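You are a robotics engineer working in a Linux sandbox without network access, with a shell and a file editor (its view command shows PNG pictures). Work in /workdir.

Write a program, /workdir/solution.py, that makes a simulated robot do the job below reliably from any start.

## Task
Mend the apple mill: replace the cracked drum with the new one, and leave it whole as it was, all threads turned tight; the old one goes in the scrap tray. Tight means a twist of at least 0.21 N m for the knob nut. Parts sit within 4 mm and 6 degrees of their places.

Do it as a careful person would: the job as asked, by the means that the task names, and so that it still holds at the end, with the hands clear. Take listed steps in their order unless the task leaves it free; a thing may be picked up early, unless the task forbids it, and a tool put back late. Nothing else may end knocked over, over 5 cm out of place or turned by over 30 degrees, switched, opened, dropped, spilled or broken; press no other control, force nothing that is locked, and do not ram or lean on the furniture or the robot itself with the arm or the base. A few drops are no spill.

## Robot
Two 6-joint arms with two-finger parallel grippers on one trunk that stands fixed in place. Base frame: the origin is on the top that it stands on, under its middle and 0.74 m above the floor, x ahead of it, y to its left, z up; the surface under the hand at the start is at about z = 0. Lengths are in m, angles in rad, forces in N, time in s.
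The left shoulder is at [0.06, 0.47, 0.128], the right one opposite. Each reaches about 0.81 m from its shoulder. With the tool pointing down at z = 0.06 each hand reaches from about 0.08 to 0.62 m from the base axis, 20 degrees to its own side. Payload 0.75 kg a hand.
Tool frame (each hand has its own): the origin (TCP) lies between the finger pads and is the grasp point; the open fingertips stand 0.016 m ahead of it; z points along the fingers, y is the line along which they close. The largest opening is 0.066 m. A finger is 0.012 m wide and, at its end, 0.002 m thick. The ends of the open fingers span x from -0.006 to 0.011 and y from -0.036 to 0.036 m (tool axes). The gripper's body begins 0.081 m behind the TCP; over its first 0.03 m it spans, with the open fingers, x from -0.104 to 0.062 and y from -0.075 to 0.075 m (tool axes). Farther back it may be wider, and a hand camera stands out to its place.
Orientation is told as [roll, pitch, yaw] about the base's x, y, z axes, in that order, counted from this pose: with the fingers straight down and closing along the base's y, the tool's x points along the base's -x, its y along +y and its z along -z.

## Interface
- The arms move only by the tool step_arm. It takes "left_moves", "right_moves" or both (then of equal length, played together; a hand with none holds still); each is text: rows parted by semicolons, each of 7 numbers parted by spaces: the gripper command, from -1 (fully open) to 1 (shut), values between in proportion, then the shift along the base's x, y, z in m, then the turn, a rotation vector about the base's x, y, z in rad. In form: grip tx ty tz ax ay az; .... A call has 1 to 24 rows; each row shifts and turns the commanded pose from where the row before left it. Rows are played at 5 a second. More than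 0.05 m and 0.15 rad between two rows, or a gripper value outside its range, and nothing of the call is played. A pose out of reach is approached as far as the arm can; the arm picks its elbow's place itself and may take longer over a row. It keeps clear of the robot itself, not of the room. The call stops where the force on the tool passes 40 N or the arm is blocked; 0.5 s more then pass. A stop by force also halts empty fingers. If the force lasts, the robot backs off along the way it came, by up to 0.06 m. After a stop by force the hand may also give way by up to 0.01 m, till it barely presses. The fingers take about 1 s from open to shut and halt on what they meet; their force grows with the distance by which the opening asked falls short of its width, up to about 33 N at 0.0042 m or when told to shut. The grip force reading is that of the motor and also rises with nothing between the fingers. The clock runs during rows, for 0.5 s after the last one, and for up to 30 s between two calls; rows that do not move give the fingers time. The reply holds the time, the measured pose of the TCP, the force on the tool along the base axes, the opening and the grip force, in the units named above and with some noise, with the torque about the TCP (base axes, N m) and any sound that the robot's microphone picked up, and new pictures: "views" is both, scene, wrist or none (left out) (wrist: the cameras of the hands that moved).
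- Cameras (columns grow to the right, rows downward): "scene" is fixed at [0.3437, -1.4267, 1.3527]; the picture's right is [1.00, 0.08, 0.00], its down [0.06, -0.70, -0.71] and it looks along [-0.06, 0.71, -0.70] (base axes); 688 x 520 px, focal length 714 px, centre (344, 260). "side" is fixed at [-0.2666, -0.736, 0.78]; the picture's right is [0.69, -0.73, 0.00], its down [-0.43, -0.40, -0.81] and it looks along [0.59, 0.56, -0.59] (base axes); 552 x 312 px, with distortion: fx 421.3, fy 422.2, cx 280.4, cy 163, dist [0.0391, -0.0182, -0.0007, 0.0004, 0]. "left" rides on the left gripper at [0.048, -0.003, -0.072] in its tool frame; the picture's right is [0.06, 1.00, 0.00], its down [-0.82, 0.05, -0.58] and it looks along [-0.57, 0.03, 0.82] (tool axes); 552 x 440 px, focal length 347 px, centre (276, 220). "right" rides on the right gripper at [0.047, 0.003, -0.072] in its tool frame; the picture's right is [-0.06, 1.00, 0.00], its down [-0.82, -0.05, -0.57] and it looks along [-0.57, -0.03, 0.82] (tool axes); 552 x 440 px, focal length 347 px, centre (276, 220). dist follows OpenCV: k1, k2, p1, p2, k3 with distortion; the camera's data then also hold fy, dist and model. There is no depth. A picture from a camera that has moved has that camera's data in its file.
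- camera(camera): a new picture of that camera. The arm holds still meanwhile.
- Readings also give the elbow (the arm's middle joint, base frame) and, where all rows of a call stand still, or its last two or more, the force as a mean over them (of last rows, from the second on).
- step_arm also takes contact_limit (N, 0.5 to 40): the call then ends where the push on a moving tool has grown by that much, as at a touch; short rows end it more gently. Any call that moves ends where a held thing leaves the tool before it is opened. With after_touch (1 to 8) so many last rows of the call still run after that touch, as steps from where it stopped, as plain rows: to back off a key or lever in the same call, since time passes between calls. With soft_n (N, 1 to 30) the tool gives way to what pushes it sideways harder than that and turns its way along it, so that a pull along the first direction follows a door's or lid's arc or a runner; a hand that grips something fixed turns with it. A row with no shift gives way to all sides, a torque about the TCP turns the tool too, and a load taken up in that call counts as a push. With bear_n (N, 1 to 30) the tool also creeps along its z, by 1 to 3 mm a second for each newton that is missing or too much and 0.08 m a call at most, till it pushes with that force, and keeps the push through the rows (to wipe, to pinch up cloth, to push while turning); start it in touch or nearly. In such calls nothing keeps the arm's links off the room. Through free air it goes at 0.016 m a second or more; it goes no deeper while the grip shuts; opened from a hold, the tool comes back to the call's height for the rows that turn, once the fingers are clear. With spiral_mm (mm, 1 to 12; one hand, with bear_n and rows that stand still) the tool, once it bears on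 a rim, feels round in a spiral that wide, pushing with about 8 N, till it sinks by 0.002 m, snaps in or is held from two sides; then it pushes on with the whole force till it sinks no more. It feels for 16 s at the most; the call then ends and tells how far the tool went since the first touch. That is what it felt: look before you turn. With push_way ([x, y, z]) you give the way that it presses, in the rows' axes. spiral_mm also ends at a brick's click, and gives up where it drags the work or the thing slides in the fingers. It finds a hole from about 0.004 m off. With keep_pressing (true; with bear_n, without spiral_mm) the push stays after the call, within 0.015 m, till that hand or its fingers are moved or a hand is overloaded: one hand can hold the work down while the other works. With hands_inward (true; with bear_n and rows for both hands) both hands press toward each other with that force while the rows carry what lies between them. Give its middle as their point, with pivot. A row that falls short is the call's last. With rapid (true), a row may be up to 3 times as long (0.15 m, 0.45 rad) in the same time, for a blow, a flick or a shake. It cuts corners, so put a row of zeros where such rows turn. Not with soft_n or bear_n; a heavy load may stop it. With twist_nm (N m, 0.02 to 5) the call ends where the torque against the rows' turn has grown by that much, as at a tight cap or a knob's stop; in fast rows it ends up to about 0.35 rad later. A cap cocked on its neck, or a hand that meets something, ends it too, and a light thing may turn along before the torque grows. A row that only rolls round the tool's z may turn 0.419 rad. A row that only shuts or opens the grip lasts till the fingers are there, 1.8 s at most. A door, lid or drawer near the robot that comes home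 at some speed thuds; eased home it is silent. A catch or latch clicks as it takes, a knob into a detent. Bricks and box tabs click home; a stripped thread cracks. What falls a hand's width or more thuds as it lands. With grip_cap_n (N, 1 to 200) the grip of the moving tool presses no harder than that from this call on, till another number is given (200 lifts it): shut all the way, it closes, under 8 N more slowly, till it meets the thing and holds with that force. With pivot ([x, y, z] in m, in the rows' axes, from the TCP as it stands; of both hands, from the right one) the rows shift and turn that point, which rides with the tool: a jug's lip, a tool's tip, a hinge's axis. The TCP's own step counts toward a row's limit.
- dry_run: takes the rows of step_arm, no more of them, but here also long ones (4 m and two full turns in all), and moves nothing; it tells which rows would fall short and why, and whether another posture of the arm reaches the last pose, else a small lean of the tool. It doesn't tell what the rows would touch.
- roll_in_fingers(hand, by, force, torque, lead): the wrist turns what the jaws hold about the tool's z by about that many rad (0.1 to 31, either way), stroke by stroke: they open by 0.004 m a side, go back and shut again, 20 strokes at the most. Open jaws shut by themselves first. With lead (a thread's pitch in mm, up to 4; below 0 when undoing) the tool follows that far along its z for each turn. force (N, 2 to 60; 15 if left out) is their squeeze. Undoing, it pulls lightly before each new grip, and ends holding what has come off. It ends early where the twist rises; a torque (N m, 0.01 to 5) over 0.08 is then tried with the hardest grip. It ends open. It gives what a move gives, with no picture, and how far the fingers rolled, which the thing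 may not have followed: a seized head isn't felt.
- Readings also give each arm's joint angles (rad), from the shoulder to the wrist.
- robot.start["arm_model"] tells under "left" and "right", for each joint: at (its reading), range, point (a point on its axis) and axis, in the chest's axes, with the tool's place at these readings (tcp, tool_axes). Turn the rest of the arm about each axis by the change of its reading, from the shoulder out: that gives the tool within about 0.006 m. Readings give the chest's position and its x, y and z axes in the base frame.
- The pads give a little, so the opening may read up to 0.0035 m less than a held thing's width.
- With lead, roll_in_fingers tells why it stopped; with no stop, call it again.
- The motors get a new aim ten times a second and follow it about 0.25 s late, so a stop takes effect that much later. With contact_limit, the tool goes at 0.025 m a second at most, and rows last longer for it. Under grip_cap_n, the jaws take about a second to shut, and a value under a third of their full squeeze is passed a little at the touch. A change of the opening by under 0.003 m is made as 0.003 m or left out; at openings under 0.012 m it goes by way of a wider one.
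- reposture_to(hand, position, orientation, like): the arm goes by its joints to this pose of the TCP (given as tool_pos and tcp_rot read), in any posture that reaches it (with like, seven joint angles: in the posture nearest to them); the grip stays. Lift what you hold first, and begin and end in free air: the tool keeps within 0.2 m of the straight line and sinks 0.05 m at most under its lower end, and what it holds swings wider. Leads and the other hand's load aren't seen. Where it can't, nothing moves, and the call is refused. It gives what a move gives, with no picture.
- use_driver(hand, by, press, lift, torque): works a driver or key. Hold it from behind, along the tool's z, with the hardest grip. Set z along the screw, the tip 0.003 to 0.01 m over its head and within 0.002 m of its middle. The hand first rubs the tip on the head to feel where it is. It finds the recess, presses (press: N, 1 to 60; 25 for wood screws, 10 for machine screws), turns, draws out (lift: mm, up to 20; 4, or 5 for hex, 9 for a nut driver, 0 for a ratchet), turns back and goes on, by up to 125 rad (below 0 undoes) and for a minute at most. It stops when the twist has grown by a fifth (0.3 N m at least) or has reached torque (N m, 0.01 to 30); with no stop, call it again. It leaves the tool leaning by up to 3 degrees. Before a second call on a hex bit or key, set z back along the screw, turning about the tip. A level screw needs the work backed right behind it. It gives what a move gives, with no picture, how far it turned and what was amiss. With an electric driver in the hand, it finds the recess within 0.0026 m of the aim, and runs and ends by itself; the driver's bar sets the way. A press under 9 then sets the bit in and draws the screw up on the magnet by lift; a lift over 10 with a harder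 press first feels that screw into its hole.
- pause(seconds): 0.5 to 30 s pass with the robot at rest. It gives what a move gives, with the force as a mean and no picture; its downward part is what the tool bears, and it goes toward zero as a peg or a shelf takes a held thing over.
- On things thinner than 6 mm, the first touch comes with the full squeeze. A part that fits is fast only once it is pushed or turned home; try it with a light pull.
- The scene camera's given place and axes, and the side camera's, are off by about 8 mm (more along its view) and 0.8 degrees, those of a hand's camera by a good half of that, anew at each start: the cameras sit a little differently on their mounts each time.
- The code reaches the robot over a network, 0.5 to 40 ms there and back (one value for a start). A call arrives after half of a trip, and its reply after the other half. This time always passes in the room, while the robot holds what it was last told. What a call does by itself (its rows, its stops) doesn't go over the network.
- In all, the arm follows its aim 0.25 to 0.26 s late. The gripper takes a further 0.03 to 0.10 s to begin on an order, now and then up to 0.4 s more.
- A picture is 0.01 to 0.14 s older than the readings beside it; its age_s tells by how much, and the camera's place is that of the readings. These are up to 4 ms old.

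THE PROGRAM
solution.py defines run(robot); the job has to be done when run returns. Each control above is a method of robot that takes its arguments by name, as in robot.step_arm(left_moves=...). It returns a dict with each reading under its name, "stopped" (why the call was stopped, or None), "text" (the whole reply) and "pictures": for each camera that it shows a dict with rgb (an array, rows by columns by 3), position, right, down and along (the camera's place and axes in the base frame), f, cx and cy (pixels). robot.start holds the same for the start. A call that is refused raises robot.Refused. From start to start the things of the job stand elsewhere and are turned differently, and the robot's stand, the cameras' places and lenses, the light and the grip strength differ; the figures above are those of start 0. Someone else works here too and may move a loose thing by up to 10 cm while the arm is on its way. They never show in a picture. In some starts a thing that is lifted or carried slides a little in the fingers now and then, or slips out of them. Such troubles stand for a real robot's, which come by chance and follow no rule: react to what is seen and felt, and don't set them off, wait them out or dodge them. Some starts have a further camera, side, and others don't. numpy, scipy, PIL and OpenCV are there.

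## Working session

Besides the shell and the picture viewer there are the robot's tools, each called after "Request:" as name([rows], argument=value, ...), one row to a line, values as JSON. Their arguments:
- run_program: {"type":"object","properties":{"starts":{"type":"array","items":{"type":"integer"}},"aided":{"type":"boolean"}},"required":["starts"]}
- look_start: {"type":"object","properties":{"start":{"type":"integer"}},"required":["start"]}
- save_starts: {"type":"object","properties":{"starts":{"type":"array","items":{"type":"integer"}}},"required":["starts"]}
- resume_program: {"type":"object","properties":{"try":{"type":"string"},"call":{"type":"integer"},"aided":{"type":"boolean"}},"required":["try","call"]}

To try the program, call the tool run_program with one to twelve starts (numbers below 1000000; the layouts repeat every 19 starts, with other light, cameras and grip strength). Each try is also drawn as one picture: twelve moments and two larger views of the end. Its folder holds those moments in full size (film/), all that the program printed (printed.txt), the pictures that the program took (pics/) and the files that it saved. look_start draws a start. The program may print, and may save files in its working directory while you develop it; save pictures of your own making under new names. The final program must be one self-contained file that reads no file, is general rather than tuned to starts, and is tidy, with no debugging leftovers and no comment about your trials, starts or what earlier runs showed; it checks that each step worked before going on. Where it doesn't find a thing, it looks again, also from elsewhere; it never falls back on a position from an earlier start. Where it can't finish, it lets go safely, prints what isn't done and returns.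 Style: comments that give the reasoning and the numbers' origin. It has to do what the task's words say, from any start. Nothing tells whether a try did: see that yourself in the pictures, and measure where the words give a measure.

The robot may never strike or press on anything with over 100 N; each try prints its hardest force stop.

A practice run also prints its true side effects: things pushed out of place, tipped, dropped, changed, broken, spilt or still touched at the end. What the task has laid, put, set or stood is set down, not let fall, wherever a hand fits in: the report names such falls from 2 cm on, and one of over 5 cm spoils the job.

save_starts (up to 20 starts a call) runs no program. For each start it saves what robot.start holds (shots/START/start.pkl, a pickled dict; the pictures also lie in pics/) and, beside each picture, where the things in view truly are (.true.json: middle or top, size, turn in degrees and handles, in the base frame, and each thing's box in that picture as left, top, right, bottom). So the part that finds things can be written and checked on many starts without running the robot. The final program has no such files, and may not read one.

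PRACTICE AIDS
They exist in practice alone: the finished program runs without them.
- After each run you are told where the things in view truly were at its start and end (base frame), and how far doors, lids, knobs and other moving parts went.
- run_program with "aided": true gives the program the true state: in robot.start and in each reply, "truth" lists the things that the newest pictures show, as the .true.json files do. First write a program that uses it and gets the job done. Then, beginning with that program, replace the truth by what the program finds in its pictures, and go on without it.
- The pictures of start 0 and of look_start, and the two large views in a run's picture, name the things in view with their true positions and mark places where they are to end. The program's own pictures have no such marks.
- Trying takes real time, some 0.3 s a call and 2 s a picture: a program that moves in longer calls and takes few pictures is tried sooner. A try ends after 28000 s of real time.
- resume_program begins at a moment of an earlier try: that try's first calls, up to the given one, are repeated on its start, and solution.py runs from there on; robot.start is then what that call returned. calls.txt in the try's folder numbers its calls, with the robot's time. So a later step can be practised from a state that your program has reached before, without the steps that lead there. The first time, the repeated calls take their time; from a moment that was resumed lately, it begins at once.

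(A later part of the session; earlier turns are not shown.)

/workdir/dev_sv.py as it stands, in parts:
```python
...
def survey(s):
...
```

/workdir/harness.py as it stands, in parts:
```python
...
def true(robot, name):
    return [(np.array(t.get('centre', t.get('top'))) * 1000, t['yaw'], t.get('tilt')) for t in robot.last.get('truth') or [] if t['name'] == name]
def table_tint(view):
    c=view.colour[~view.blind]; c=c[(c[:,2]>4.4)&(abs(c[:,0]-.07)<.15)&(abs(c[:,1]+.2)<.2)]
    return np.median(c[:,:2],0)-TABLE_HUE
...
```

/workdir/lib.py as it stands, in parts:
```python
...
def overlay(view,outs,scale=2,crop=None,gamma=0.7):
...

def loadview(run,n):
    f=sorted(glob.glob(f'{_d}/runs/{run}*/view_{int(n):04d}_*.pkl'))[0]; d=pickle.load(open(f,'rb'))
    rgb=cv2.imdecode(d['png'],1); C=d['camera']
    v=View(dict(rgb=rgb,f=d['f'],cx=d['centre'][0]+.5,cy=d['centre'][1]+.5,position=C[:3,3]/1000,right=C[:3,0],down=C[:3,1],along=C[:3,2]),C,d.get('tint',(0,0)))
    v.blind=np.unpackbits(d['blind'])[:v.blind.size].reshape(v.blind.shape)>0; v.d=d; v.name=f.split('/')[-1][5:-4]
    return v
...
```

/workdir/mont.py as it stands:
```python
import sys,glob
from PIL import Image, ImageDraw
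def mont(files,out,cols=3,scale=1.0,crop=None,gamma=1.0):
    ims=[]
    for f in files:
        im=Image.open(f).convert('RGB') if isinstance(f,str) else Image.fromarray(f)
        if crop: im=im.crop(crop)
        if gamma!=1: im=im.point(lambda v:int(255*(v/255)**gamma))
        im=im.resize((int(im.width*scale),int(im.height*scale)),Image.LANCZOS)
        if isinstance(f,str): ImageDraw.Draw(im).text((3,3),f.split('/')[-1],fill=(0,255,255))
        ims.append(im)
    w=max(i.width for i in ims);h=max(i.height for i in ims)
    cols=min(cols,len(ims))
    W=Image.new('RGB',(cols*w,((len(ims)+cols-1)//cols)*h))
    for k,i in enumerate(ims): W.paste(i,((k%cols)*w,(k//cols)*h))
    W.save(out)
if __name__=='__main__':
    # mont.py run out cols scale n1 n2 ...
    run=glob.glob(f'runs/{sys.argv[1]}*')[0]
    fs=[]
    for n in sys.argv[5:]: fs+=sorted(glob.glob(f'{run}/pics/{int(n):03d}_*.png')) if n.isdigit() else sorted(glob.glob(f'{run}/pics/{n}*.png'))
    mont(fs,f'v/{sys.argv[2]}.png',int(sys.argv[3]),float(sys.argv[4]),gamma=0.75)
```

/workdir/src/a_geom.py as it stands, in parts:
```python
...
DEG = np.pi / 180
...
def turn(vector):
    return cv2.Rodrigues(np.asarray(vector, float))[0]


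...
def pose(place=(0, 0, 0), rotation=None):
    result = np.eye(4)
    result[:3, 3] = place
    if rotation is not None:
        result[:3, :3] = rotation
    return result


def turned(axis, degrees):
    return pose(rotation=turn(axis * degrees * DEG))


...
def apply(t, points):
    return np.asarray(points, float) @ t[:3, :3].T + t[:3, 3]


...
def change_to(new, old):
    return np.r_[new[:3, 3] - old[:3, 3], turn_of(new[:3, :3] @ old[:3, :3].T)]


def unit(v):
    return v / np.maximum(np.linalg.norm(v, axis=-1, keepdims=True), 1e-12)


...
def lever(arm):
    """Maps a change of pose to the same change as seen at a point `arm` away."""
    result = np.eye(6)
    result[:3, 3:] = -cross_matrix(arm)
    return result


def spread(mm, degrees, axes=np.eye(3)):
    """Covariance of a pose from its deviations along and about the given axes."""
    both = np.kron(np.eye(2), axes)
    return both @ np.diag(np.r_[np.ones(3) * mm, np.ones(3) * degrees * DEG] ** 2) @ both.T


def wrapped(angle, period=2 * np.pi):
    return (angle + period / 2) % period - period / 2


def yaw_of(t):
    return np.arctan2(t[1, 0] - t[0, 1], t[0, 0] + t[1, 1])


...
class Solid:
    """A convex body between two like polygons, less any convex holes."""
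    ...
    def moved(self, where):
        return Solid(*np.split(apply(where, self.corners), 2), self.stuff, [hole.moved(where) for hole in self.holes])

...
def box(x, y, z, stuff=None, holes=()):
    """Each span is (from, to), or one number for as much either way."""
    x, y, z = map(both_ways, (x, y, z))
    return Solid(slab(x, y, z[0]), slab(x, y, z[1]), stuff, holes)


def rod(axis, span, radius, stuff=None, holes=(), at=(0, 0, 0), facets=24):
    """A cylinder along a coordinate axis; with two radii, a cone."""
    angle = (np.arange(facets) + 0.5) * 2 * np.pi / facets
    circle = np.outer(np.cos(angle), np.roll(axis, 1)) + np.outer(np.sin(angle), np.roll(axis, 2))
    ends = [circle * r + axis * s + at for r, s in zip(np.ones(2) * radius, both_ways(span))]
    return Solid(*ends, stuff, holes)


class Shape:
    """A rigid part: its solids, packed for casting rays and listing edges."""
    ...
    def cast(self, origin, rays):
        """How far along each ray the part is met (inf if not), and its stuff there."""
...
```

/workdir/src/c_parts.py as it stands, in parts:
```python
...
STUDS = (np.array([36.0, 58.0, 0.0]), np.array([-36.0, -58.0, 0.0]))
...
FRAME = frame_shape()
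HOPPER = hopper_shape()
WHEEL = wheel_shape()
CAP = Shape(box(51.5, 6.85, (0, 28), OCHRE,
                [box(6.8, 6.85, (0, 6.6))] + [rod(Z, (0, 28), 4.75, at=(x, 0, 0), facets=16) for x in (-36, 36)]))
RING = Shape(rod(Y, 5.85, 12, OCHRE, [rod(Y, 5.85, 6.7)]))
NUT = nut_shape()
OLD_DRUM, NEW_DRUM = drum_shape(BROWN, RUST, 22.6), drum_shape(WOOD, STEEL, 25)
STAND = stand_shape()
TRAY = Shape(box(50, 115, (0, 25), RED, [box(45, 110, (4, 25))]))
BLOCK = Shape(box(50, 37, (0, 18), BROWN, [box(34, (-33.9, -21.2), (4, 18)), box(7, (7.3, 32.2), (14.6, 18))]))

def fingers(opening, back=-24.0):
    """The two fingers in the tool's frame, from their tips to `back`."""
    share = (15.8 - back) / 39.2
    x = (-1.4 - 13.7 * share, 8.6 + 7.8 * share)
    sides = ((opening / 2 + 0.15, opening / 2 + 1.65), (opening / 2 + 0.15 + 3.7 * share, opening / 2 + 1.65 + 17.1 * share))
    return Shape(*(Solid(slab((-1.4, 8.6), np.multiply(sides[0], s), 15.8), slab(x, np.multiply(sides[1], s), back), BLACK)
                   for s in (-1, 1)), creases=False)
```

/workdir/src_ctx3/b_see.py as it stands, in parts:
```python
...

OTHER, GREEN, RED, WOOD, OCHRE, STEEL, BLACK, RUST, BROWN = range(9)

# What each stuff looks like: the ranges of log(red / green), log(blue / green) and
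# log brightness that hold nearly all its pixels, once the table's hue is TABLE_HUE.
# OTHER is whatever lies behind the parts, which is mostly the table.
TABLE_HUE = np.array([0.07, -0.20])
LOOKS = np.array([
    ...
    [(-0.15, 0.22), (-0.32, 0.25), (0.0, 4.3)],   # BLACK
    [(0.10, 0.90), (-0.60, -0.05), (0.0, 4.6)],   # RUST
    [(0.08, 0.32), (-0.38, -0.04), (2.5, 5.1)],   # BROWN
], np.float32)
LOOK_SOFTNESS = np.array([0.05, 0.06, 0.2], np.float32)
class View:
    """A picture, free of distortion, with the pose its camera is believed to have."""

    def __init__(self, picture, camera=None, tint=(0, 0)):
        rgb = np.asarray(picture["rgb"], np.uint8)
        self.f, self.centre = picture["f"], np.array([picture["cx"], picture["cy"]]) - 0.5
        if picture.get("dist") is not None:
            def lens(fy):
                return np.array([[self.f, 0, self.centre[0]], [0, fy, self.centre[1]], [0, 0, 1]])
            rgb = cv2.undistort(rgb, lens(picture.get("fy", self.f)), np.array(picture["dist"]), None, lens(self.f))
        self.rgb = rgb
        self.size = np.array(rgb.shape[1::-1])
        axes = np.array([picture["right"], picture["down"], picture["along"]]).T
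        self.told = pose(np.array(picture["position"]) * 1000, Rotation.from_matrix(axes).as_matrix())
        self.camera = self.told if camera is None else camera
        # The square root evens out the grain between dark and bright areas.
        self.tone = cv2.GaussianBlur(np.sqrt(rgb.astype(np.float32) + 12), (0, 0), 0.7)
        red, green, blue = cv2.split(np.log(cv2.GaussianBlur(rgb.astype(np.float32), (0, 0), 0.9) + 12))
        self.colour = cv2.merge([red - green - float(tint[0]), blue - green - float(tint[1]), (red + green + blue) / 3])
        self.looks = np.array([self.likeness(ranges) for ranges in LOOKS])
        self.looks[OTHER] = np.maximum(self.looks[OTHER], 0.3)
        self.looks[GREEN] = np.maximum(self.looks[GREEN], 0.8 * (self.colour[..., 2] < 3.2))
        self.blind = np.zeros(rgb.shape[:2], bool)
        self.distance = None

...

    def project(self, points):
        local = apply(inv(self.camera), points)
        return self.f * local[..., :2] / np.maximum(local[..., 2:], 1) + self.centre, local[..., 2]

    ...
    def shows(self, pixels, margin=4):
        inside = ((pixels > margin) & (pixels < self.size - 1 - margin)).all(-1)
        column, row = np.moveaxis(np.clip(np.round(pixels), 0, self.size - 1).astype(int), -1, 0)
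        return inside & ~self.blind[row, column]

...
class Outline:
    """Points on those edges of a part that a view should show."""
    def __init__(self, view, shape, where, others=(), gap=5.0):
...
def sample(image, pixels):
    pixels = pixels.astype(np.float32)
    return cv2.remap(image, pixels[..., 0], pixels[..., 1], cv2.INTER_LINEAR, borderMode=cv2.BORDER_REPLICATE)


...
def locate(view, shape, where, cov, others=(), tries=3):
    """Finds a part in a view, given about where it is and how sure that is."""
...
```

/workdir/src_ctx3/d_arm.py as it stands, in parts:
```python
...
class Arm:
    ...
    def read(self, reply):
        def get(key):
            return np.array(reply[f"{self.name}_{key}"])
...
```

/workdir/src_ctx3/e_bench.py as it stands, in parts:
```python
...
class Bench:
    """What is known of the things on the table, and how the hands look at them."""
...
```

View /workdir/v/a.png

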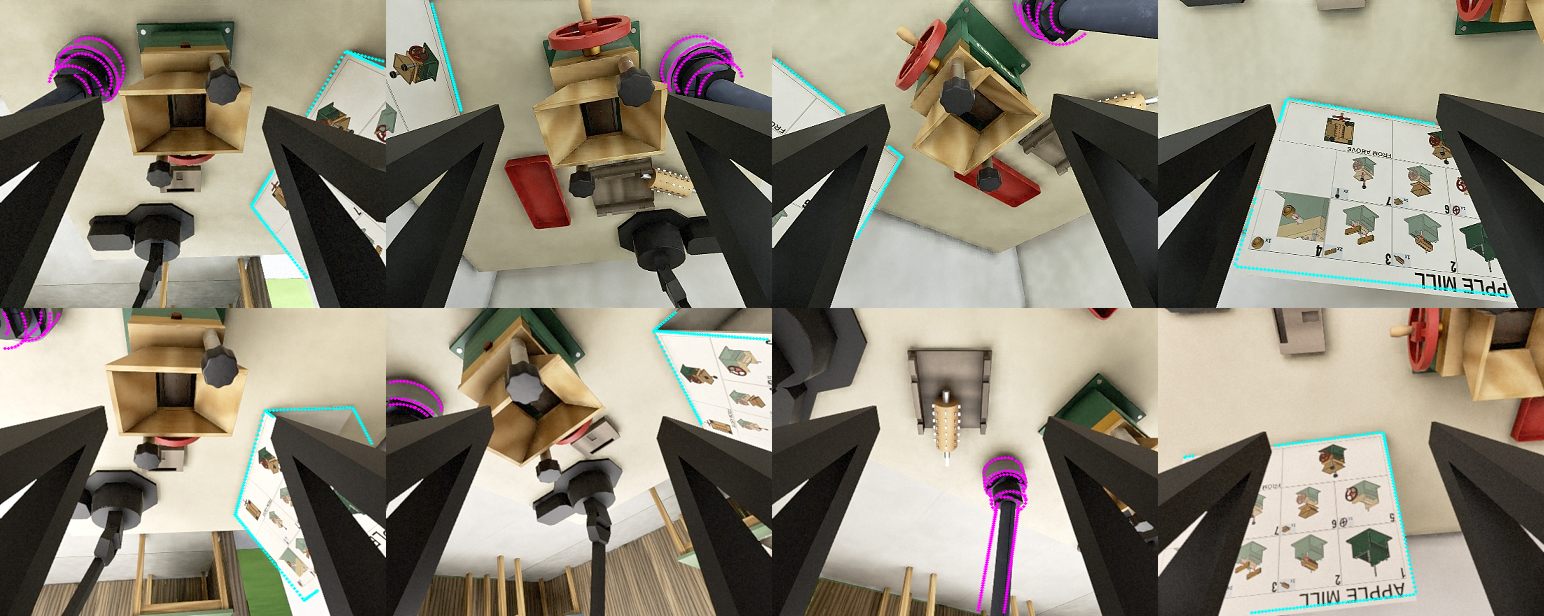

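```bash
cd /workdir; cat > t.py <<'E'
from dev_sv import *
LEAF=Shape(Solid([(-210,-96,0),(-210,96,0),(-210,45,265)],[(210,-96,0),(210,96,0),(210,45,265)],STEEL))
MAST=Shape(rod(Z,(0,45),43,BLACK),rod(Z,(45,95),33,BLACK),rod(Z,(0,520),22,BLACK).moved(pose(70*Z)@turned(Y,-25)))
ims=[]
for s in (1,5,7,12):
    d,vs=survey(s); t=d['truth']['leaflet']; L=pose(np.array(t['centre'])*1000*[1,1,0]-d['m'])@turned(Z,t['yaw'])
    v=View(d['log'][0][1]); ims.append(overlay(v,[Outline(v,LEAF,pose(d['m'])@L),Outline(v,MAST,np.eye(4))],.7))
    for v in vs:
        px=np.mgrid[5:547:6,5:435:6].reshape(2,-1).T.astype(float); px=px[v.shows(px)]
        dep,_=v.cast(px,[(LEAF,L)]); c=v.colour[px[:,1].astype(int),px[:,0].astype(int)]
        on=np.isfinite(dep); tb=c[~on]; tb=tb[(abs(tb[:,0]-.07)<.04)&(abs(tb[:,1]+.2)<.06)]
        if on.sum()>400: print(s,v.name,on.sum(),np.percentile(c[on],[20,50,80],axis=0).T.round(2).tolist(),'table',np.percentile(tb,[10,50,90],axis=0).T.round(2).tolist())
mont(ims,'v/a.png',2)
E
python3 t.py; python3 - <<'E'
import json,glob
print(open('/workdir/shots/3/pics/000_scene.true.json').read()[:700])
print(glob.glob('/workdir/shots/3/pics/*.png'))
E
```

```text
1 8 426 [[0.03, 0.05, 0.11], [-0.25, -0.13, -0.12], [4.9, 5.52, 5.56]] table [[0.06, 0.07, 0.08], [-0.25, -0.19, -0.16], [4.86, 5.44, 5.52]]
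1 10 954 [[0.02, 0.03, 0.07], [-0.24, -0.12, -0.1], [4.95, 5.55, 5.58]] table [[0.05, 0.07, 0.08], [-0.25, -0.19, -0.17], [5.32, 5.51, 5.54]]
1 12 658 [[0.05, 0.05, 0.12], [-0.27, -0.13, -0.12], [4.68, 5.49, 5.53]] table [[0.06, 0.07, 0.09], [-0.24, -0.2, -0.15], [4.7, 5.36, 5.47]]
1 28 2054 [[0.04, 0.04, 0.05], [-0.11, -0.09, -0.08], [5.1, 5.43, 5.47]] table [[0.06, 0.07, 0.09], [-0.24, -0.21, -0.16], [5.11, 5.22, 5.37]]
1 30 1425 [[0.04, 0.04, 0.05], [-0.12, -0.09, -0.08], [5.01, 5.38, 5.41]] table [[0.06, 0.06, 0.09], [-0.23, -0.17, -0.16], [5.06, 5.29, 5.32]]
5 0008_s 443 [[0.02, 0.03, 0.05], [-0.14, -0.1, -0.08], [5.27, 5.56, 5.57]] table [[0.05, 0.07, 0.09], [-0.25, -0.2, -0.15], [5.05, 5.3, 5.48]]
5 0010_s 956 [[0.02, 0.03, 0.07], [-0.2, -0.08, -0.06], [5.0, 5.56, 5.58]] table [[0.06, 0.07, 0.09], [-0.25, -0.21, -0.16], [5.14, 5.35, 5.5]]
5 0028_s 2319 [[0.05, 0.06, 0.06], [-0.2, -0.18, -0.18], [5.17, 5.45, 5.46]] table [[0.04, 0.05, 0.08], [-0.25, -0.16, -0.15], [5.3, 5.36, 5.47]]
5 0030_s 1952 [[0.06, 0.06, 0.06], [-0.23, -0.18, -0.18], [4.91, 5.36, 5.38]] table [[0.04, 0.07, 0.08], [-0.26, -0.24, -0.15], [5.24, 5.27, 5.43]]
7 0010_s 1195 [[0.04, 0.05, 0.05], [-0.17, -0.1, -0.09], [4.81, 5.27, 5.3]] table [[0.06, 0.07, 0.09], [-0.25, -0.19, -0.17], [4.91, 5.19, 5.25]]
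7 0022_s 414 [[0.04, 0.05, 0.06], [-0.19, -0.09, -0.07], [4.49, 5.18, 5.28]] table [[0.06, 0.08, 0.09], [-0.25, -0.23, -0.17], [4.79, 4.94, 5.21]]
7 0028_s 2464 [[0.04, 0.04, 0.05], [-0.12, -0.06, -0.06], [4.97, 5.33, 5.37]] table [[0.05, 0.06, 0.09], [-0.25, -0.18, -0.15], [4.96, 5.17, 5.23]]
7 0030_s 2065 [[0.04, 0.04, 0.04], [-0.1, -0.06, -0.06], [4.88, 5.31, 5.34]] table [[0.05, 0.06, 0.08], [-0.24, -0.18, -0.15], [4.9, 5.18, 5.24]]
12 0008_s 498 [[0.02, 0.03, 0.11], [-0.21, -0.07, -0.06], [4.45, 5.1, 5.16]] table [[0.05, 0.07, 0.1], [-0.25, -0.2, -0.15], [4.48, 4.93, 5.04]]
12 0010_s 888 [[0.02, 0.03, 0.1], [-0.23, -0.07, -0.06], [4.43, 5.18, 5.25]] table [[0.05, 0.06, 0.1], [-0.25, -0.19, -0.16], [4.77, 5.05, 5.1]]
12 0012_s 670 [[0.02, 0.04, 0.14], [-0.27, -0.1, -0.06], [3.96, 4.88, 5.13]] table [[0.05, 0.07, 0.09], [-0.24, -0.2, -0.16], [4.59, 4.9, 5.01]]
12 0028_s 1764 [[0.01, 0.01, 0.02], [-0.09, -0.04, -0.04], [4.95, 5.39, 5.41]] table [[0.05, 0.06, 0.1], [-0.24, -0.2, -0.18], [4.94, 5.2, 5.24]]
12 0030_s 1428 [[0.01, 0.01, 0.02], [-0.18, -0.04, -0.03], [4.82, 5.37, 5.39]] table [[0.05, 0.06, 0.09], [-0.24, -0.19, -0.17], [4.92, 5.19, 5.24]]
{"time_s": 0.0, "things": [{"name": "new drum", "centre": [0.093, 0.165, 0.024], "size": [0.172, 0.047, 0.047], "yaw": 67.0, "tilt": 0, "foot_top_z": [0.0, 0.047], "box": [225, 356, 264, 423]}, {"name": "handwheel", "centre": [0.255, -0.064, 0.09], "size": [0.1, 0.1, 0.046], "yaw": 90.0, "tilt": 90, "foot_top_z": [0.039, 0.14], "box": [370, 344, 413, 400]}, {"name": "bearing cap", "centre": [0.255, 0.098, 0.104], "size": [0.014, 0.104, 0.028], "yaw": -90.0, "tilt": 0, "foot_top_z": [0.09, 0.118], "box": [305, 319, 350, 349]}, {"name": "bearing cap", "centre": [0.255, -0.018, 0.104], "size": [0.014, 0.104, 0.028], "yaw": -90.0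, "tilt": 0, "foot_top_z": [0.09, 0.118], "box": [354, 340, 400, 38
['/workdir/shots/3/pics/000_scene.png', '/workdir/shots/3/pics/000_left.png', '/workdir/shots/3/pics/000_right.png', '/workdir/shots/3/pics/000_side.png']
```

View /workdir/v/a.png

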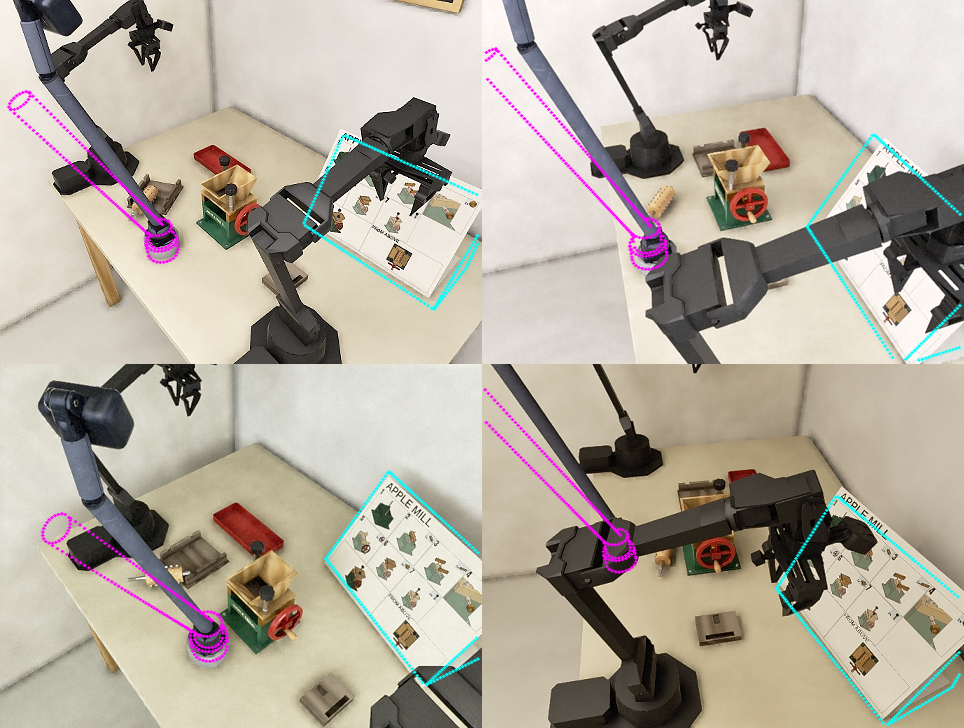

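```bash
cd /workdir; cp -r src src_ctx4; python3 - <<'E'
import re
p='src/b_see.py'; s=open(p).read()
s=s.replace("OTHER, GREEN, RED, WOOD, OCHRE, STEEL, BLACK, RUST, BROWN = range(9)","OTHER, GREEN, RED, WOOD, OCHRE, STEEL, BLACK, RUST, BROWN, PAPER = range(10)")
s=s.replace("""    [(0.10, 0.90), (-0.60, -0.05), (0.0, 4.6)],   # RUST
    [(0.08, 0.32), (-0.38, -0.04), (2.5, 5.1)],   # BROWN
""","""    [(0.05, 0.90), (-0.60, 0.00), (0.0, 4.9)],    # RUST
    [(0.08, 0.32), (-0.38, -0.04), (2.5, 5.1)],   # BROWN
    [(-0.05, 0.10), (-0.10, 0.10), (4.6, 9.0)],   # PAPER
""")
s=s.replace('''    def __init__(self, picture, camera=None, tint=(0, 0)):''','''    def __init__(self, picture, tint=(0, 0)):''')
s=s.replace('''        self.told = pose(np.array(picture["position"]) * 1000, Rotation.from_matrix(axes).as_matrix())
        self.camera = self.told if camera is None else camera
''','''        self.camera = pose(np.array(picture["position"]) * 1000, Rotation.from_matrix(axes).as_matrix())
        # How far a fixed camera's given place is off, as the task tells it.
        self.doubt, self.joints = spread(10, 0.8), None
''')
s=s.replace('''    def project(self, points):''','''    def table_tint(self):
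        """The camera's colour cast, from the pale pixels on the table before the robot.
        The view has to be in the robot's frame still."""
        pixels = self.project(np.mgrid[0:400:10, -400:400:10, 0:1].reshape(3, -1).T)[0]
        column, row = pixels[self.shows(pixels)].astype(int).T
        colour = self.colour[row, column]
        pale = (colour[:, 2] > 4.4) & (abs(colour[:, :2] - TABLE_HUE) < (0.15, 0.2)).all(1)
        return np.median(colour[pale, :2], 0) - TABLE_HUE if pale.sum() > 30 else np.zeros(2)

    def doubt_at(self, where):
        """The doubt about a thing's pose that comes from the doubt about the camera's."""
        to_thing = lever(where[:3, 3] - self.camera[:3, 3])
        return to_thing @ self.doubt @ to_thing.T

    def project(self, points):''')
s+='''

def unexplained(view, bodies):
    """Is one for pixels that are neither hidden nor taken up by known things of their colour."""
    drawn = np.zeros(view.looks.shape, np.uint8)
    for shape, where in bodies:
        for solid in shape.solids:
            pixels, depth = view.project(apply(where, solid.corners))
            if depth.min() > 20:
                cv2.fillConvexPoly(drawn[solid.stuff], cv2.convexHull(np.int32(pixels)), 1)
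    drawn = np.array([cv2.dilate(layer, np.ones((9, 9), np.uint8)) for layer in drawn])
    return np.float32(~view.blind & ((drawn * view.looks).max(0) < 0.25))


def likely_poses(views, shape, rests, middle, radius, bodies, number):
    """Where on the table, within `radius` of `middle`, a part may lie in one of its `rests`:
    there its surface has its colours in all views, and the table just round it has not."""
    cell = float(np.clip(shape.radius / 20, 3, 10))
    size, border = int(2 * radius / cell), int((2 * shape.radius + 20) / cell)
    steps = (np.arange(size + 2 * border) - border) * cell - radius
    grid = np.dstack(np.meshgrid(middle[0] + steps, middle[1] + steps, indexing="ij"))
    masks = [unexplained(view, bodies) for view in views]

    @cache
    def layer(stuff, height):
        total, weight = 0, 0.1
        for view, mask in zip(views, masks):
            pixels, depth = view.project(np.dstack([grid, np.full(grid.shape[:2], height)]))
            # A near view tells more than a far one.
            share = sample(mask, pixels) * view.shows(pixels) * (depth > 60) * view.f / np.maximum(depth, 60)
            total, weight = total + share * (2 * sample(view.looks[stuff], pixels) - 1), weight + share
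        return np.float32(total / weight)

    points, stuff = shape.skin
    some = np.random.default_rng(0).choice(len(points), 160)
    round_it = np.array([turn(Z * angle * DEG) @ X for angle in range(0, 360, 9)])
    found = []
    for rest in rests:
        body = apply(rest, points)
        rim = cv2.convexHull(np.float32(body[:, :2]))[:, 0]
        normals = unit(np.roll(rim, 1, 0) - rim)[:, ::-1] * (1, -1)
        reach = (abs((normals * rim).sum(1)) / np.maximum(round_it[:, :2] @ (normals.T * np.sign((normals * rim).sum(1))), 1e-6)).min(1)
        spots = np.vstack([body[some], round_it * (reach[:, None] + 2.5 * cell)])
        levels = np.round(spots[:, 2] / (3 * cell)) * 3 * cell
        layers = list(map(layer, np.r_[stuff[some], [np.bincount(stuff).argmax()] * len(round_it)], levels))
        weights = np.r_[np.full(len(some), 1 / len(some)), np.full(len(round_it), -0.5 / len(round_it))].astype(np.float32)
        for yaw in range(0, 360, 10):
            shifts = np.round(apply(turned(Z, yaw), spots)[:, :2] / cell).astype(int) + border
            score = sum(w * plane[i:i + size, j:j + size] for w, plane, (i, j) in zip(weights, layers, shifts))
            for i, j in np.argwhere((score == cv2.dilate(score, np.ones((9, 9), np.uint8))) & (score > max(score.max() - 0.3, 0.1))):
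                found.append((score[i, j], pose((*grid[i + border, j + border], 0)) @ turned(Z, yaw) @ rest))
    best = []
    for score, where in sorted(found, key=lambda item: -item[0]):
        changes = [change_to(where, other) for other in best]
        if len(best) < number and all(np.linalg.norm(c[:3]) > 6 * cell or np.linalg.norm(c[3:]) > 35 * DEG for c in changes):
            best.append(where)
    return best
'''
open(p,'w').write(s)
p='src/c_parts.py'; s=open(p).read()
s=s.replace('''

def fingers(''','''LEAFLET = Shape(Solid(*([(x, -96, 0), (x, 96, 0), (x, 45, 265)] for x in (-210, 210)), PAPER))
# What the robot has on the table, in its own frame: a mast that leans back, and each
# arm's foot with a case behind it.
ROBOT = Shape(rod(Z, (0, 45), 44, STEEL), rod(Z, (45, 100), 34, BLACK),
              rod(Z, (0, 560), 25, BLACK).moved(pose(70 * Z) @ turned(Y, -16)),
              *(solid for y in (-470, 470) for solid in (rod(Z, (0, 20), 105, BLACK, at=(60, y, 0), facets=8),
                                                         rod(Z, (20, 110), 60, BLACK, at=(60, y, 0), facets=8),
                                                         box((-130, -20), (y - 55, y + 55), (0, 70), BLACK))))


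def fingers(''')
open(p,'w').write(s)
s=open('lib.py').read()
s=s.replace("along=C[:3,2]),C,d.get('tint',(0,0)))","along=C[:3,2]),d.get('tint',(0,0))); v.camera=C")
s=s.replace("f=sorted(glob.glob(f'{_d}/runs/{run}*/view_{int(n):04d}_*.pkl'))[0]","f=sorted(glob.glob(f'{_d}/runs/{run}/view_{int(n):04d}_*.pkl') or glob.glob(f'{_d}/runs/{run}*/view_{int(n):04d}_*.pkl'))[0]")
open('lib.py','w').write(s)
E
cat > dev_sv.py <<'E'
from lib import *
from mont import mont
def survey(s):
    d=pickle.load(open(f'/workdir/runs/032_start{s}/survey.pkl','rb')); vs=[]
    for n,c in d['cams'].items():
        v=loadview(f'032_start{s}',n); v.camera=c; v.doubt=spread(2,.5); vs.append(v)
    return d,vs
E
cat > t.py <<'E'
from dev_sv import *
def rest(shape,r=np.eye(4)):
    c=apply(r,shape.corners); return pose(-np.r_[(c.min(0)+c.max(0))[:2]/2,c[:,2].min()])@r
for s in (1,5,7,12):
    d,vs=survey(s); m=d['m']; b=Bench.__new__(Bench)
    known=[(FRAME,np.eye(4)),(HOPPER,pose(118*Z)),(WHEEL,pose((0,-91.2,90))),(ROBOT,pose(-m))]+[(NUT,pose(st+126*Z)) for st in STUDS]+[(CAP,pose((0,st[1],90))) for st in STUDS]+[(RING,pose((0,-72.6,89)))]
    for name,shape in (('scrap tray',TRAY),('leaflet',LEAFLET),('drum stand',STAND),('slotted block',BLOCK),('new drum',NEW_DRUM)):
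        t0=time.time(); c=likely_poses(vs,shape,[rest(shape)],(300-m[0],-m[1]),520,known,4); t1=time.time()-t0
        t=d['truth'][name]; out=[];best=(0,None)
        for g in c:
            ranked=sorted(vs,key=lambda v:-len(Outline(v,shape,g,known).points))[:2]
            seen=[locate(v,shape,g,spread((8,8,2),(2,2,6))+v.doubt_at(g),known) for v in ranked]
            mer=np.mean([x.share for x in seen]); best=max(best,(mer,seen[0].pose),key=lambda e:e[0])
            out.append('(%d,%d,%d|%s)'%(*(apply(g,shape.middle)+m-np.array(t['centre'])*1000)[:2],wrapped(yaw_of(g)/DEG-t['yaw'],360),' '.join('%.2f/%d'%(x.share,x.count) for x in seen)))
        print(s,name,'%.1fs %.1fs'%(t1,time.time()-t0),*out); known.append((shape,best[1]))
E
python3 t.py
```

```text
1 scrap tray 0.3s 2.2s (4,-1,90|0.70/118 0.63/116) (4,-1,-90|0.71/120 0.64/117) (17,4,130|0.12/21 0.12/22) (-7,-7,-50|0.13/23 0.17/26)
1 leaflet 0.8s 1.5s (300,440,-3|0.25/18 0.26/34) (300,430,167|0.27/34 0.18/15) (300,510,-3|0.28/42 0.26/23) (300,550,177|0.31/48 0.46/55)
1 drum stand 0.7s 2.8s (250,-197,-124|0.23/41 0.17/20) (245,-207,-24|0.17/31 0.19/22) (234,-207,156|0.13/25 0.21/23) (250,-197,56|0.21/38 0.13/13)
1 slotted block 1.5s 2.9s (-54,581,-150|0.41/44 0.32/20) (17,15,100|0.80/64 0.76/54) (11,15,-80|0.24/22 0.28/24) (-51,578,30|0.45/47 0.35/22)
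1 new drum 2.1s 3.3s (-2,8,88|0.63/142 0.71/150) (27,29,-82|0.48/107 0.57/124) (49,-26,-142|0.22/59 0.25/47) (6,0,128|0.23/46 0.24/46)
5 scrap tray 0.3s 2.0s (5,0,-90|0.65/149 0.69/93) (5,0,90|0.65/148 0.70/93) (0,0,-50|0.10/23 0.15/19) (17,6,130|0.11/23 0.13/16)
5 leaflet 0.7s 1.8s (281,545,9|0.42/58 0.56/56) (291,485,-20|0.07/11 0.33/33) (291,545,-170|0.42/60 0.55/57) (291,465,160|0.06/11 0.29/30)
5 drum stand 0.6s 2.2s (-24,-490,0|0.23/42 0.37/52) (130,-185,0|0.15/25 0.07/9) (42,-14,0|0.43/81 0.46/50) (37,-102,90|0.20/41 0.18/29)
5 slotted block 1.4s 2.2s (-38,560,170|0.19/14 0.27/20) (-35,598,170|0.20/21 0.22/15) (93,635,80|0.16/8 0.18/10) (-32,585,-10|0.18/14 0.29/19)
5 new drum 2.0s 3.4s (-1,1,85|0.72/143 0.78/146) (20,26,-95|0.62/138 0.52/105) (745,-668,115|0.20/32 0.23/40) (2,31,-55|0.21/46 0.30/64)
7 scrap tray 0.3s 1.8s (4,5,90|0.59/116 0.60/73) (4,-1,-90|0.59/116 0.58/71) (-8,-7,-50|0.11/21 0.14/19) (17,5,130|0.11/21 0.13/18)
7 leaflet 0.8s 1.7s (296,490,14|0.22/49 0.37/45) (296,490,-166|0.23/48 0.38/47) (316,360,-166|0.23/36 0.22/13) (306,380,14|0.22/39 0.33/40)
7 drum stand 0.8s 2.3s (67,-116,88|0.23/58 0.20/29) (67,-116,-92|0.24/58 0.21/30) (170,-199,178|0.18/29 0.23/38) (170,-199,-2|0.18/30 0.24/39)
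7 slotted block 1.8s 3.2s (108,550,0|0.40/50 0.37/18) (108,550,-180|0.34/32 0.35/17) (96,534,-90|0.24/22 0.25/17) (96,537,90|0.23/16 0.21/15)
7 new drum 2.1s 3.1s (-8,-2,94|0.64/123 0.67/113) (17,-28,-106|0.44/93 0.51/91) (-21,32,74|0.47/85 0.65/89) (34,-53,-116|0.26/56 0.35/56)
12 scrap tray 0.3s 1.5s (11,4,90|0.62/133 0.69/89) (11,4,-90|0.61/133 0.70/88) (17,4,130|0.12/23 0.11/16) (5,4,-50|0.12/23 0.11/16)
12 leaflet 0.8s 1.8s (251,451,-25|0.15/15 0.24/17) (251,461,145|0.07/8 0.15/14) (251,531,-25|0.31/25 0.08/6) (251,631,-25|0.05/7 0.36/39)
12 drum stand 0.9s 2.6s (130,-296,0|0.15/31 0.19/38) (136,-296,-180|0.15/40 0.18/41) (136,-306,90|0.27/56 0.21/46) (136,-306,-90|0.20/36 0.21/46)
12 slotted block 1.9s 3.0s (301,216,20|0.06/4 0.15/11) (319,210,110|0.11/10 0.35/29) (153,311,-80|0.11/9 0.03/2) (316,210,-70|0.19/17 0.21/11)
12 new drum 2.5s 4.1s (-2,1,84|0.68/176 0.72/140) (5,40,-86|0.50/124 0.49/113) (-2,-2,124|0.17/39 0.18/36) (-49,-6,23|0.08/21 0.15/34)
```

```bash
cd /workdir; cat > t2.py <<'E'
from dev_sv import *
ims=[]
for s,ks in ((7,(5,11,10)),(12,(4,5,11))):
    d,vs=survey(s)
    for k in ks:
        v=vs[k]; ims+=[v.rgb,np.uint8(255*np.dstack([v.looks[BROWN],v.looks[WOOD],v.looks[PAPER]]))]
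mont(ims,'v/a.png',4,.6)
for s in (1,5,7,12):
    d,vs=survey(s)
    for name,shape in (('drum stand',STAND),('slotted block',BLOCK)):
        t=d['truth'][name]; L=pose(np.array(t['centre'])*1000*[1,1,0]-d['m'])@turned(Z,t['yaw']+90)
        for v in vs:
            px=np.mgrid[5:547:2,5:435:2].reshape(2,-1).T.astype(float); px=px[v.shows(px)]
            dep,st=v.cast(px,[(shape,L),(FRAME,np.eye(4)),(HOPPER,pose(118*Z))]); c=v.colour[px[:,1].astype(int),px[:,0].astype(int)]
            on=st==BROWN; tb=c[~on]; tb=tb[(abs(tb[:,0]-.07)<.04)&(abs(tb[:,1]+.2)<.06)]
            if on.sum()>(1900 if shape is STAND else 900): print(s,name[:5],v.name,on.sum(),np.percentile(c[on],[10,50,90],axis=0).T.astype(float).round(2).tolist(),'table',np.percentile(tb[:,2],[5,50,90],axis=0).round(2))
E
python3 t2.py
```

```text
1 drum  0018_s 3086 [[0.13, 0.15, 0.22], [-0.37, -0.22, -0.19], [3.98, 4.63, 5.0]] table [4.28 5.35 5.46]
1 slott 0030_s 1031 [[0.13, 0.14, 0.16], [-0.22, -0.2, -0.18], [3.99, 4.79, 4.97]] table [5.   5.29 5.32]
1 slott 0032_s 1254 [[0.12, 0.13, 0.15], [-0.19, -0.18, -0.16], [4.35, 4.84, 5.05]] table [4.44 5.31 5.37]
5 drum  0016_s 3757 [[0.16, 0.17, 0.19], [-0.28, -0.26, -0.24], [4.04, 4.48, 4.78]] table [4.98 5.21 5.27]
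5 slott 0030_s 1618 [[0.15, 0.17, 0.2], [-0.36, -0.31, -0.3], [3.78, 4.63, 4.86]] table [5.21 5.36 5.4 ]
5 slott 0032_s 1579 [[0.15, 0.17, 0.21], [-0.37, -0.32, -0.3], [3.95, 4.73, 4.97]] table [3.85 5.37 5.44]
7 drum  0018_s 3729 [[0.14, 0.16, 0.19], [-0.31, -0.27, -0.24], [3.42, 4.2, 4.57]] table [3.49 5.07 5.26]
7 slott 0032_s 1468 [[0.13, 0.14, 0.16], [-0.27, -0.2, -0.18], [3.62, 4.59, 4.82]] table [4.57 5.12 5.24]
12 drum  0016_s 3518 [[0.16, 0.18, 0.21], [-0.27, -0.24, -0.21], [3.39, 4.16, 4.43]] table [4.45 4.88 4.94]
12 drum  0018_s 2872 [[0.15, 0.16, 0.2], [-0.25, -0.21, -0.17], [2.98, 4.08, 4.39]] table [4.27 4.91 4.99]
12 slott 0030_s 1494 [[0.14, 0.15, 0.18], [-0.21, -0.19, -0.17], [3.83, 4.56, 4.79]] table [4.84 5.19 5.24]
```

View /workdir/v/a.png

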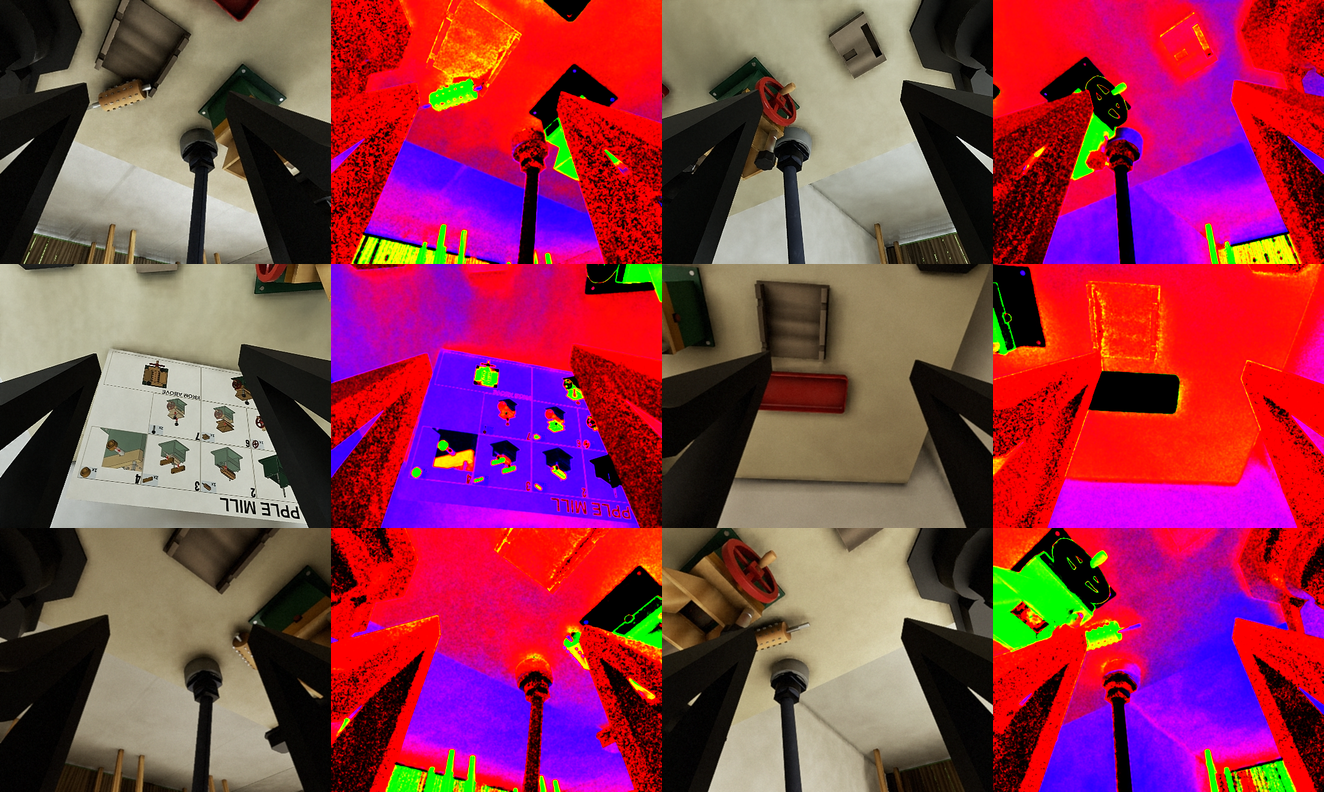

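```bash
cd /workdir; python3 - <<'E'
p='src/b_see.py'; s=open(p).read()
s=s.replace("""once the table's hue is TABLE_HUE.""","""once the table's colour is TABLE.""")
s=s.replace("TABLE_HUE = np.array([0.07, -0.20])","TABLE = np.array([0.07, -0.20, 5.25])")
s=s.replace("[(0.08, 0.32), (-0.38, -0.04), (2.5, 5.1)],   # BROWN","[(0.13, 0.30), (-0.38, -0.10), (2.5, 4.8)],   # BROWN")
s=s.replace("[(-0.05, 0.10), (-0.10, 0.10), (4.6, 9.0)],   # PAPER","[(-0.05, 0.08), (-0.14, 0.10), (4.9, 9.0)],   # PAPER")
s=s.replace("tint=(0, 0)):","tint=(0, 0, 0)):")
s=s.replace("cv2.merge([red - green - float(tint[0]), blue - green - float(tint[1]), (red + green + blue) / 3])","cv2.merge([red - green, blue - green, (red + green + blue) / 3]) - np.float32(tint)")
s=s.replace("""        self.blind = np.zeros(rgb""","""        # Walls are as pale as the leaflet, but have no print on them.
        print_near = cv2.GaussianBlur(np.float32(cv2.blur(self.colour[..., 2], (7, 7)) - self.colour[..., 2] > 0.05)
                                      * (cv2.erode(cv2.dilate(self.looks[PAPER], None, iterations=5), None, iterations=5)), (0, 0), 10)
        self.looks[PAPER] = np.minimum(cv2.dilate(self.looks[PAPER], None, iterations=3), print_near / 0.03)
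        self.blind = np.zeros(rgb""")
s=s.replace('''        pale = (colour[:, 2] > 4.4) & (abs(colour[:, :2] - TABLE_HUE) < (0.15, 0.2)).all(1)
        return np.median(colour[pale, :2], 0) - TABLE_HUE if pale.sum() > 30 else np.zeros(2)''','''        pale = (abs(colour - TABLE) < (0.15, 0.2, 0.85)).all(1)
        return np.median(colour[pale], 0) - TABLE if pale.sum() > 30 else np.zeros(3)''')
open(p,'w').write(s)
s=open('lib.py').read()
s=s.replace("d.get('tint',(0,0)))","np.r_[d.get('tint',(0,0)),0][:3] if tint is None else tint)").replace("def loadview(run,n):","def loadview(run,n,tint=None):")
open('lib.py','w').write(s)
E
cat > dev_sv.py <<'E'
from lib import *
from mont import mont
def survey(s):
    d=pickle.load(open(f'/workdir/runs/032_start{s}/survey.pkl','rb')); vs=[]
    for n,c in d['cams'].items():
        v=loadview(f'032_start{s}',n,(0,0,0)); v.camera=pose(d['m'])@c; t=v.table_tint()
        v=loadview(f'032_start{s}',n,t); v.camera=c; v.doubt=spread(2,.5); v.t=t; vs.append(v)
    return d,vs
E
python3 t.py; cat > t2.py <<'E'
from dev_sv import *
ims=[]
for s,ks in ((7,(5,11,10)),(5,(4,7,10))):
    d,vs=survey(s); print([v.t.round(2).tolist() for v in vs])
    for k in ks:
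        v=vs[k]; ims+=[v.rgb,np.uint8(255*np.dstack([v.looks[BROWN],v.looks[WOOD],v.looks[PAPER]]))]
mont(ims,'v/a.png',4,.5)
E
python3 t2.py
```

```text
1 scrap tray 0.3s 2.1s (4,-1,90|0.71/118 0.64/118) (4,-1,-90|0.72/121 0.64/117) (17,4,130|0.12/20 0.11/20) (-7,-7,-50|0.13/22 0.16/22)
1 leaflet 0.6s 2.4s (-30,0,6|0.64/141 0.88/127) (90,50,-93|0.21/48 0.17/22) (80,150,-93|0.29/73 0.40/70) (80,20,-173|0.51/103 0.24/33)
1 drum stand 0.5s 1.9s (1,0,86|0.80/145 0.82/89) (7,0,-93|0.81/149 0.82/90) (1,0,-4|0.37/69 0.52/54) (1,4,176|0.36/68 0.51/52)
1 slotted block 1.0s 1.9s (0,3,-90|0.47/41 0.59/39) (0,3,90|0.80/62 0.79/57) (-16,-9,-180|0.37/29 0.22/14) (423,100,-120|0.11/3 0.23/2)
1 new drum 2.4s 4.1s (-2,8,88|0.69/159 0.74/162) (555,-365,-12|0.04/3 0.04/2) (-28,-17,98|0.57/129 0.69/142) (23,29,-82|0.54/123 0.56/121)
5 scrap tray 0.3s 1.8s (5,0,90|0.66/152 0.69/93) (5,0,-90|0.67/152 0.69/93) (0,0,-50|0.10/22 0.16/20) (17,6,130|0.09/19 0.14/18)
5 leaflet 0.6s 2.2s (81,-35,-100|0.25/65 0.35/68) (81,65,-100|0.19/44 0.18/25) (191,-45,-100|0.30/67 0.40/62) (-9,35,40|0.13/27 0.16/25)
5 drum stand 0.4s 1.9s (1,0,-90|0.87/210 0.89/126) (1,0,90|0.86/209 0.90/124) (1,5,-180|0.60/150 0.65/89) (1,5,0|0.59/150 0.66/89)
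5 slotted block 1.0s 2.5s (-16,10,170|0.36/41 0.35/27) (0,4,-90|0.73/97 0.57/56) (-13,10,-10|0.30/34 0.37/31) (0,4,90|0.88/117 0.81/78)
5 new drum 1.9s 3.3s (-5,1,85|0.77/147 0.71/143) (20,31,-85|0.65/146 0.51/110) (11,48,-45|0.22/45 0.20/45) (745,-681,145|0.27/42 0.19/31)
7 scrap tray 0.3s 2.0s (4,5,90|0.61/119 0.60/74) (4,-1,-90|0.61/119 0.60/73) (-8,-7,-50|0.11/22 0.15/21) (17,5,130|0.10/20 0.14/18)
7 leaflet 0.7s 2.5s (86,-30,-86|0.37/81 0.43/64) (76,-20,174|0.67/140 0.73/139) (6,0,134|0.20/54 0.19/37) (136,90,-96|0.31/72 0.22/25)
7 drum stand 0.4s 2.0s (0,-2,-92|0.83/175 0.80/99) (0,-2,88|0.84/173 0.81/102) (10,2,-2|0.41/80 0.52/62) (5,7,178|0.41/80 0.56/61)
7 slotted block 1.0s 2.2s (-4,3,-90|0.70/74 0.66/42) (-1,3,90|0.90/102 0.85/49) (-16,-2,-180|0.38/39 0.49/24) (8,0,-180|0.43/47 0.54/28)
7 new drum 2.3s 3.9s (-8,1,94|0.65/122 0.70/111) (21,-23,-96|0.45/86 0.52/88) (-21,32,74|0.48/89 0.71/91) (373,-547,-176|0.23/56 0.27/54)
12 scrap tray 0.3s 1.9s (11,4,-90|0.64/139 0.59/74) (11,4,90|0.64/138 0.71/89) (17,4,130|0.12/24 0.12/17) (5,4,-50|0.13/25 0.12/17)
12 leaflet 0.7s 2.6s (-29,-9,5|0.72/166 0.82/88) (61,141,-95|0.35/86 0.53/84) (71,31,-115|0.21/40 0.27/46) (-39,-9,175|0.57/125 0.27/42)
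12 drum stand 0.5s 2.2s (1,-1,90|0.92/190 0.88/117) (1,-1,-90|0.92/191 0.89/120) (1,-1,-180|0.52/115 0.65/78) (-3,-1,0|0.61/152 0.64/79)
12 slotted block 1.2s 2.1s (8,9,-90|0.67/102 0.72/34) (5,12,80|0.84/114 0.75/38) (24,-3,-180|0.34/42 0.61/27) (-13,-3,0|0.27/35 0.57/23)
12 new drum 1.8s 3.9s (-2,1,84|0.68/179 0.73/143) (5,40,-86|0.51/130 0.51/106) (499,-114,-56|0.05/3 0.04/1) (512,-148,-36|0.08/4 0.00/0)
[[-0.03, 0.01, -0.1], [-0.03, 0.02, -0.12], [-0.02, -0.0, -0.13], [-0.01, -0.05, -0.22], [-0.02, -0.03, -0.32], [-0.02, -0.03, -0.29], [-0.03, -0.03, -0.36], [-0.04, -0.02, -0.16], [-0.04, -0.03, -0.4], [-0.04, 0.0, -0.11], [-0.05, 0.01, -0.09], [-0.05, 0.01, -0.16]]
[[-0.04, 0.09, 0.19], [-0.03, 0.07, 0.14], [-0.03, 0.08, 0.19], [0.0, -0.0, -0.21], [-0.01, 0.02, -0.09], [-0.02, 0.04, -0.05], [0.01, 0.03, -0.12], [-0.01, 0.04, -0.01], [0.05, 0.02, -0.2], [-0.02, 0.09, 0.07], [-0.02, 0.08, -0.06], [-0.02, 0.1, 0.04]]
```

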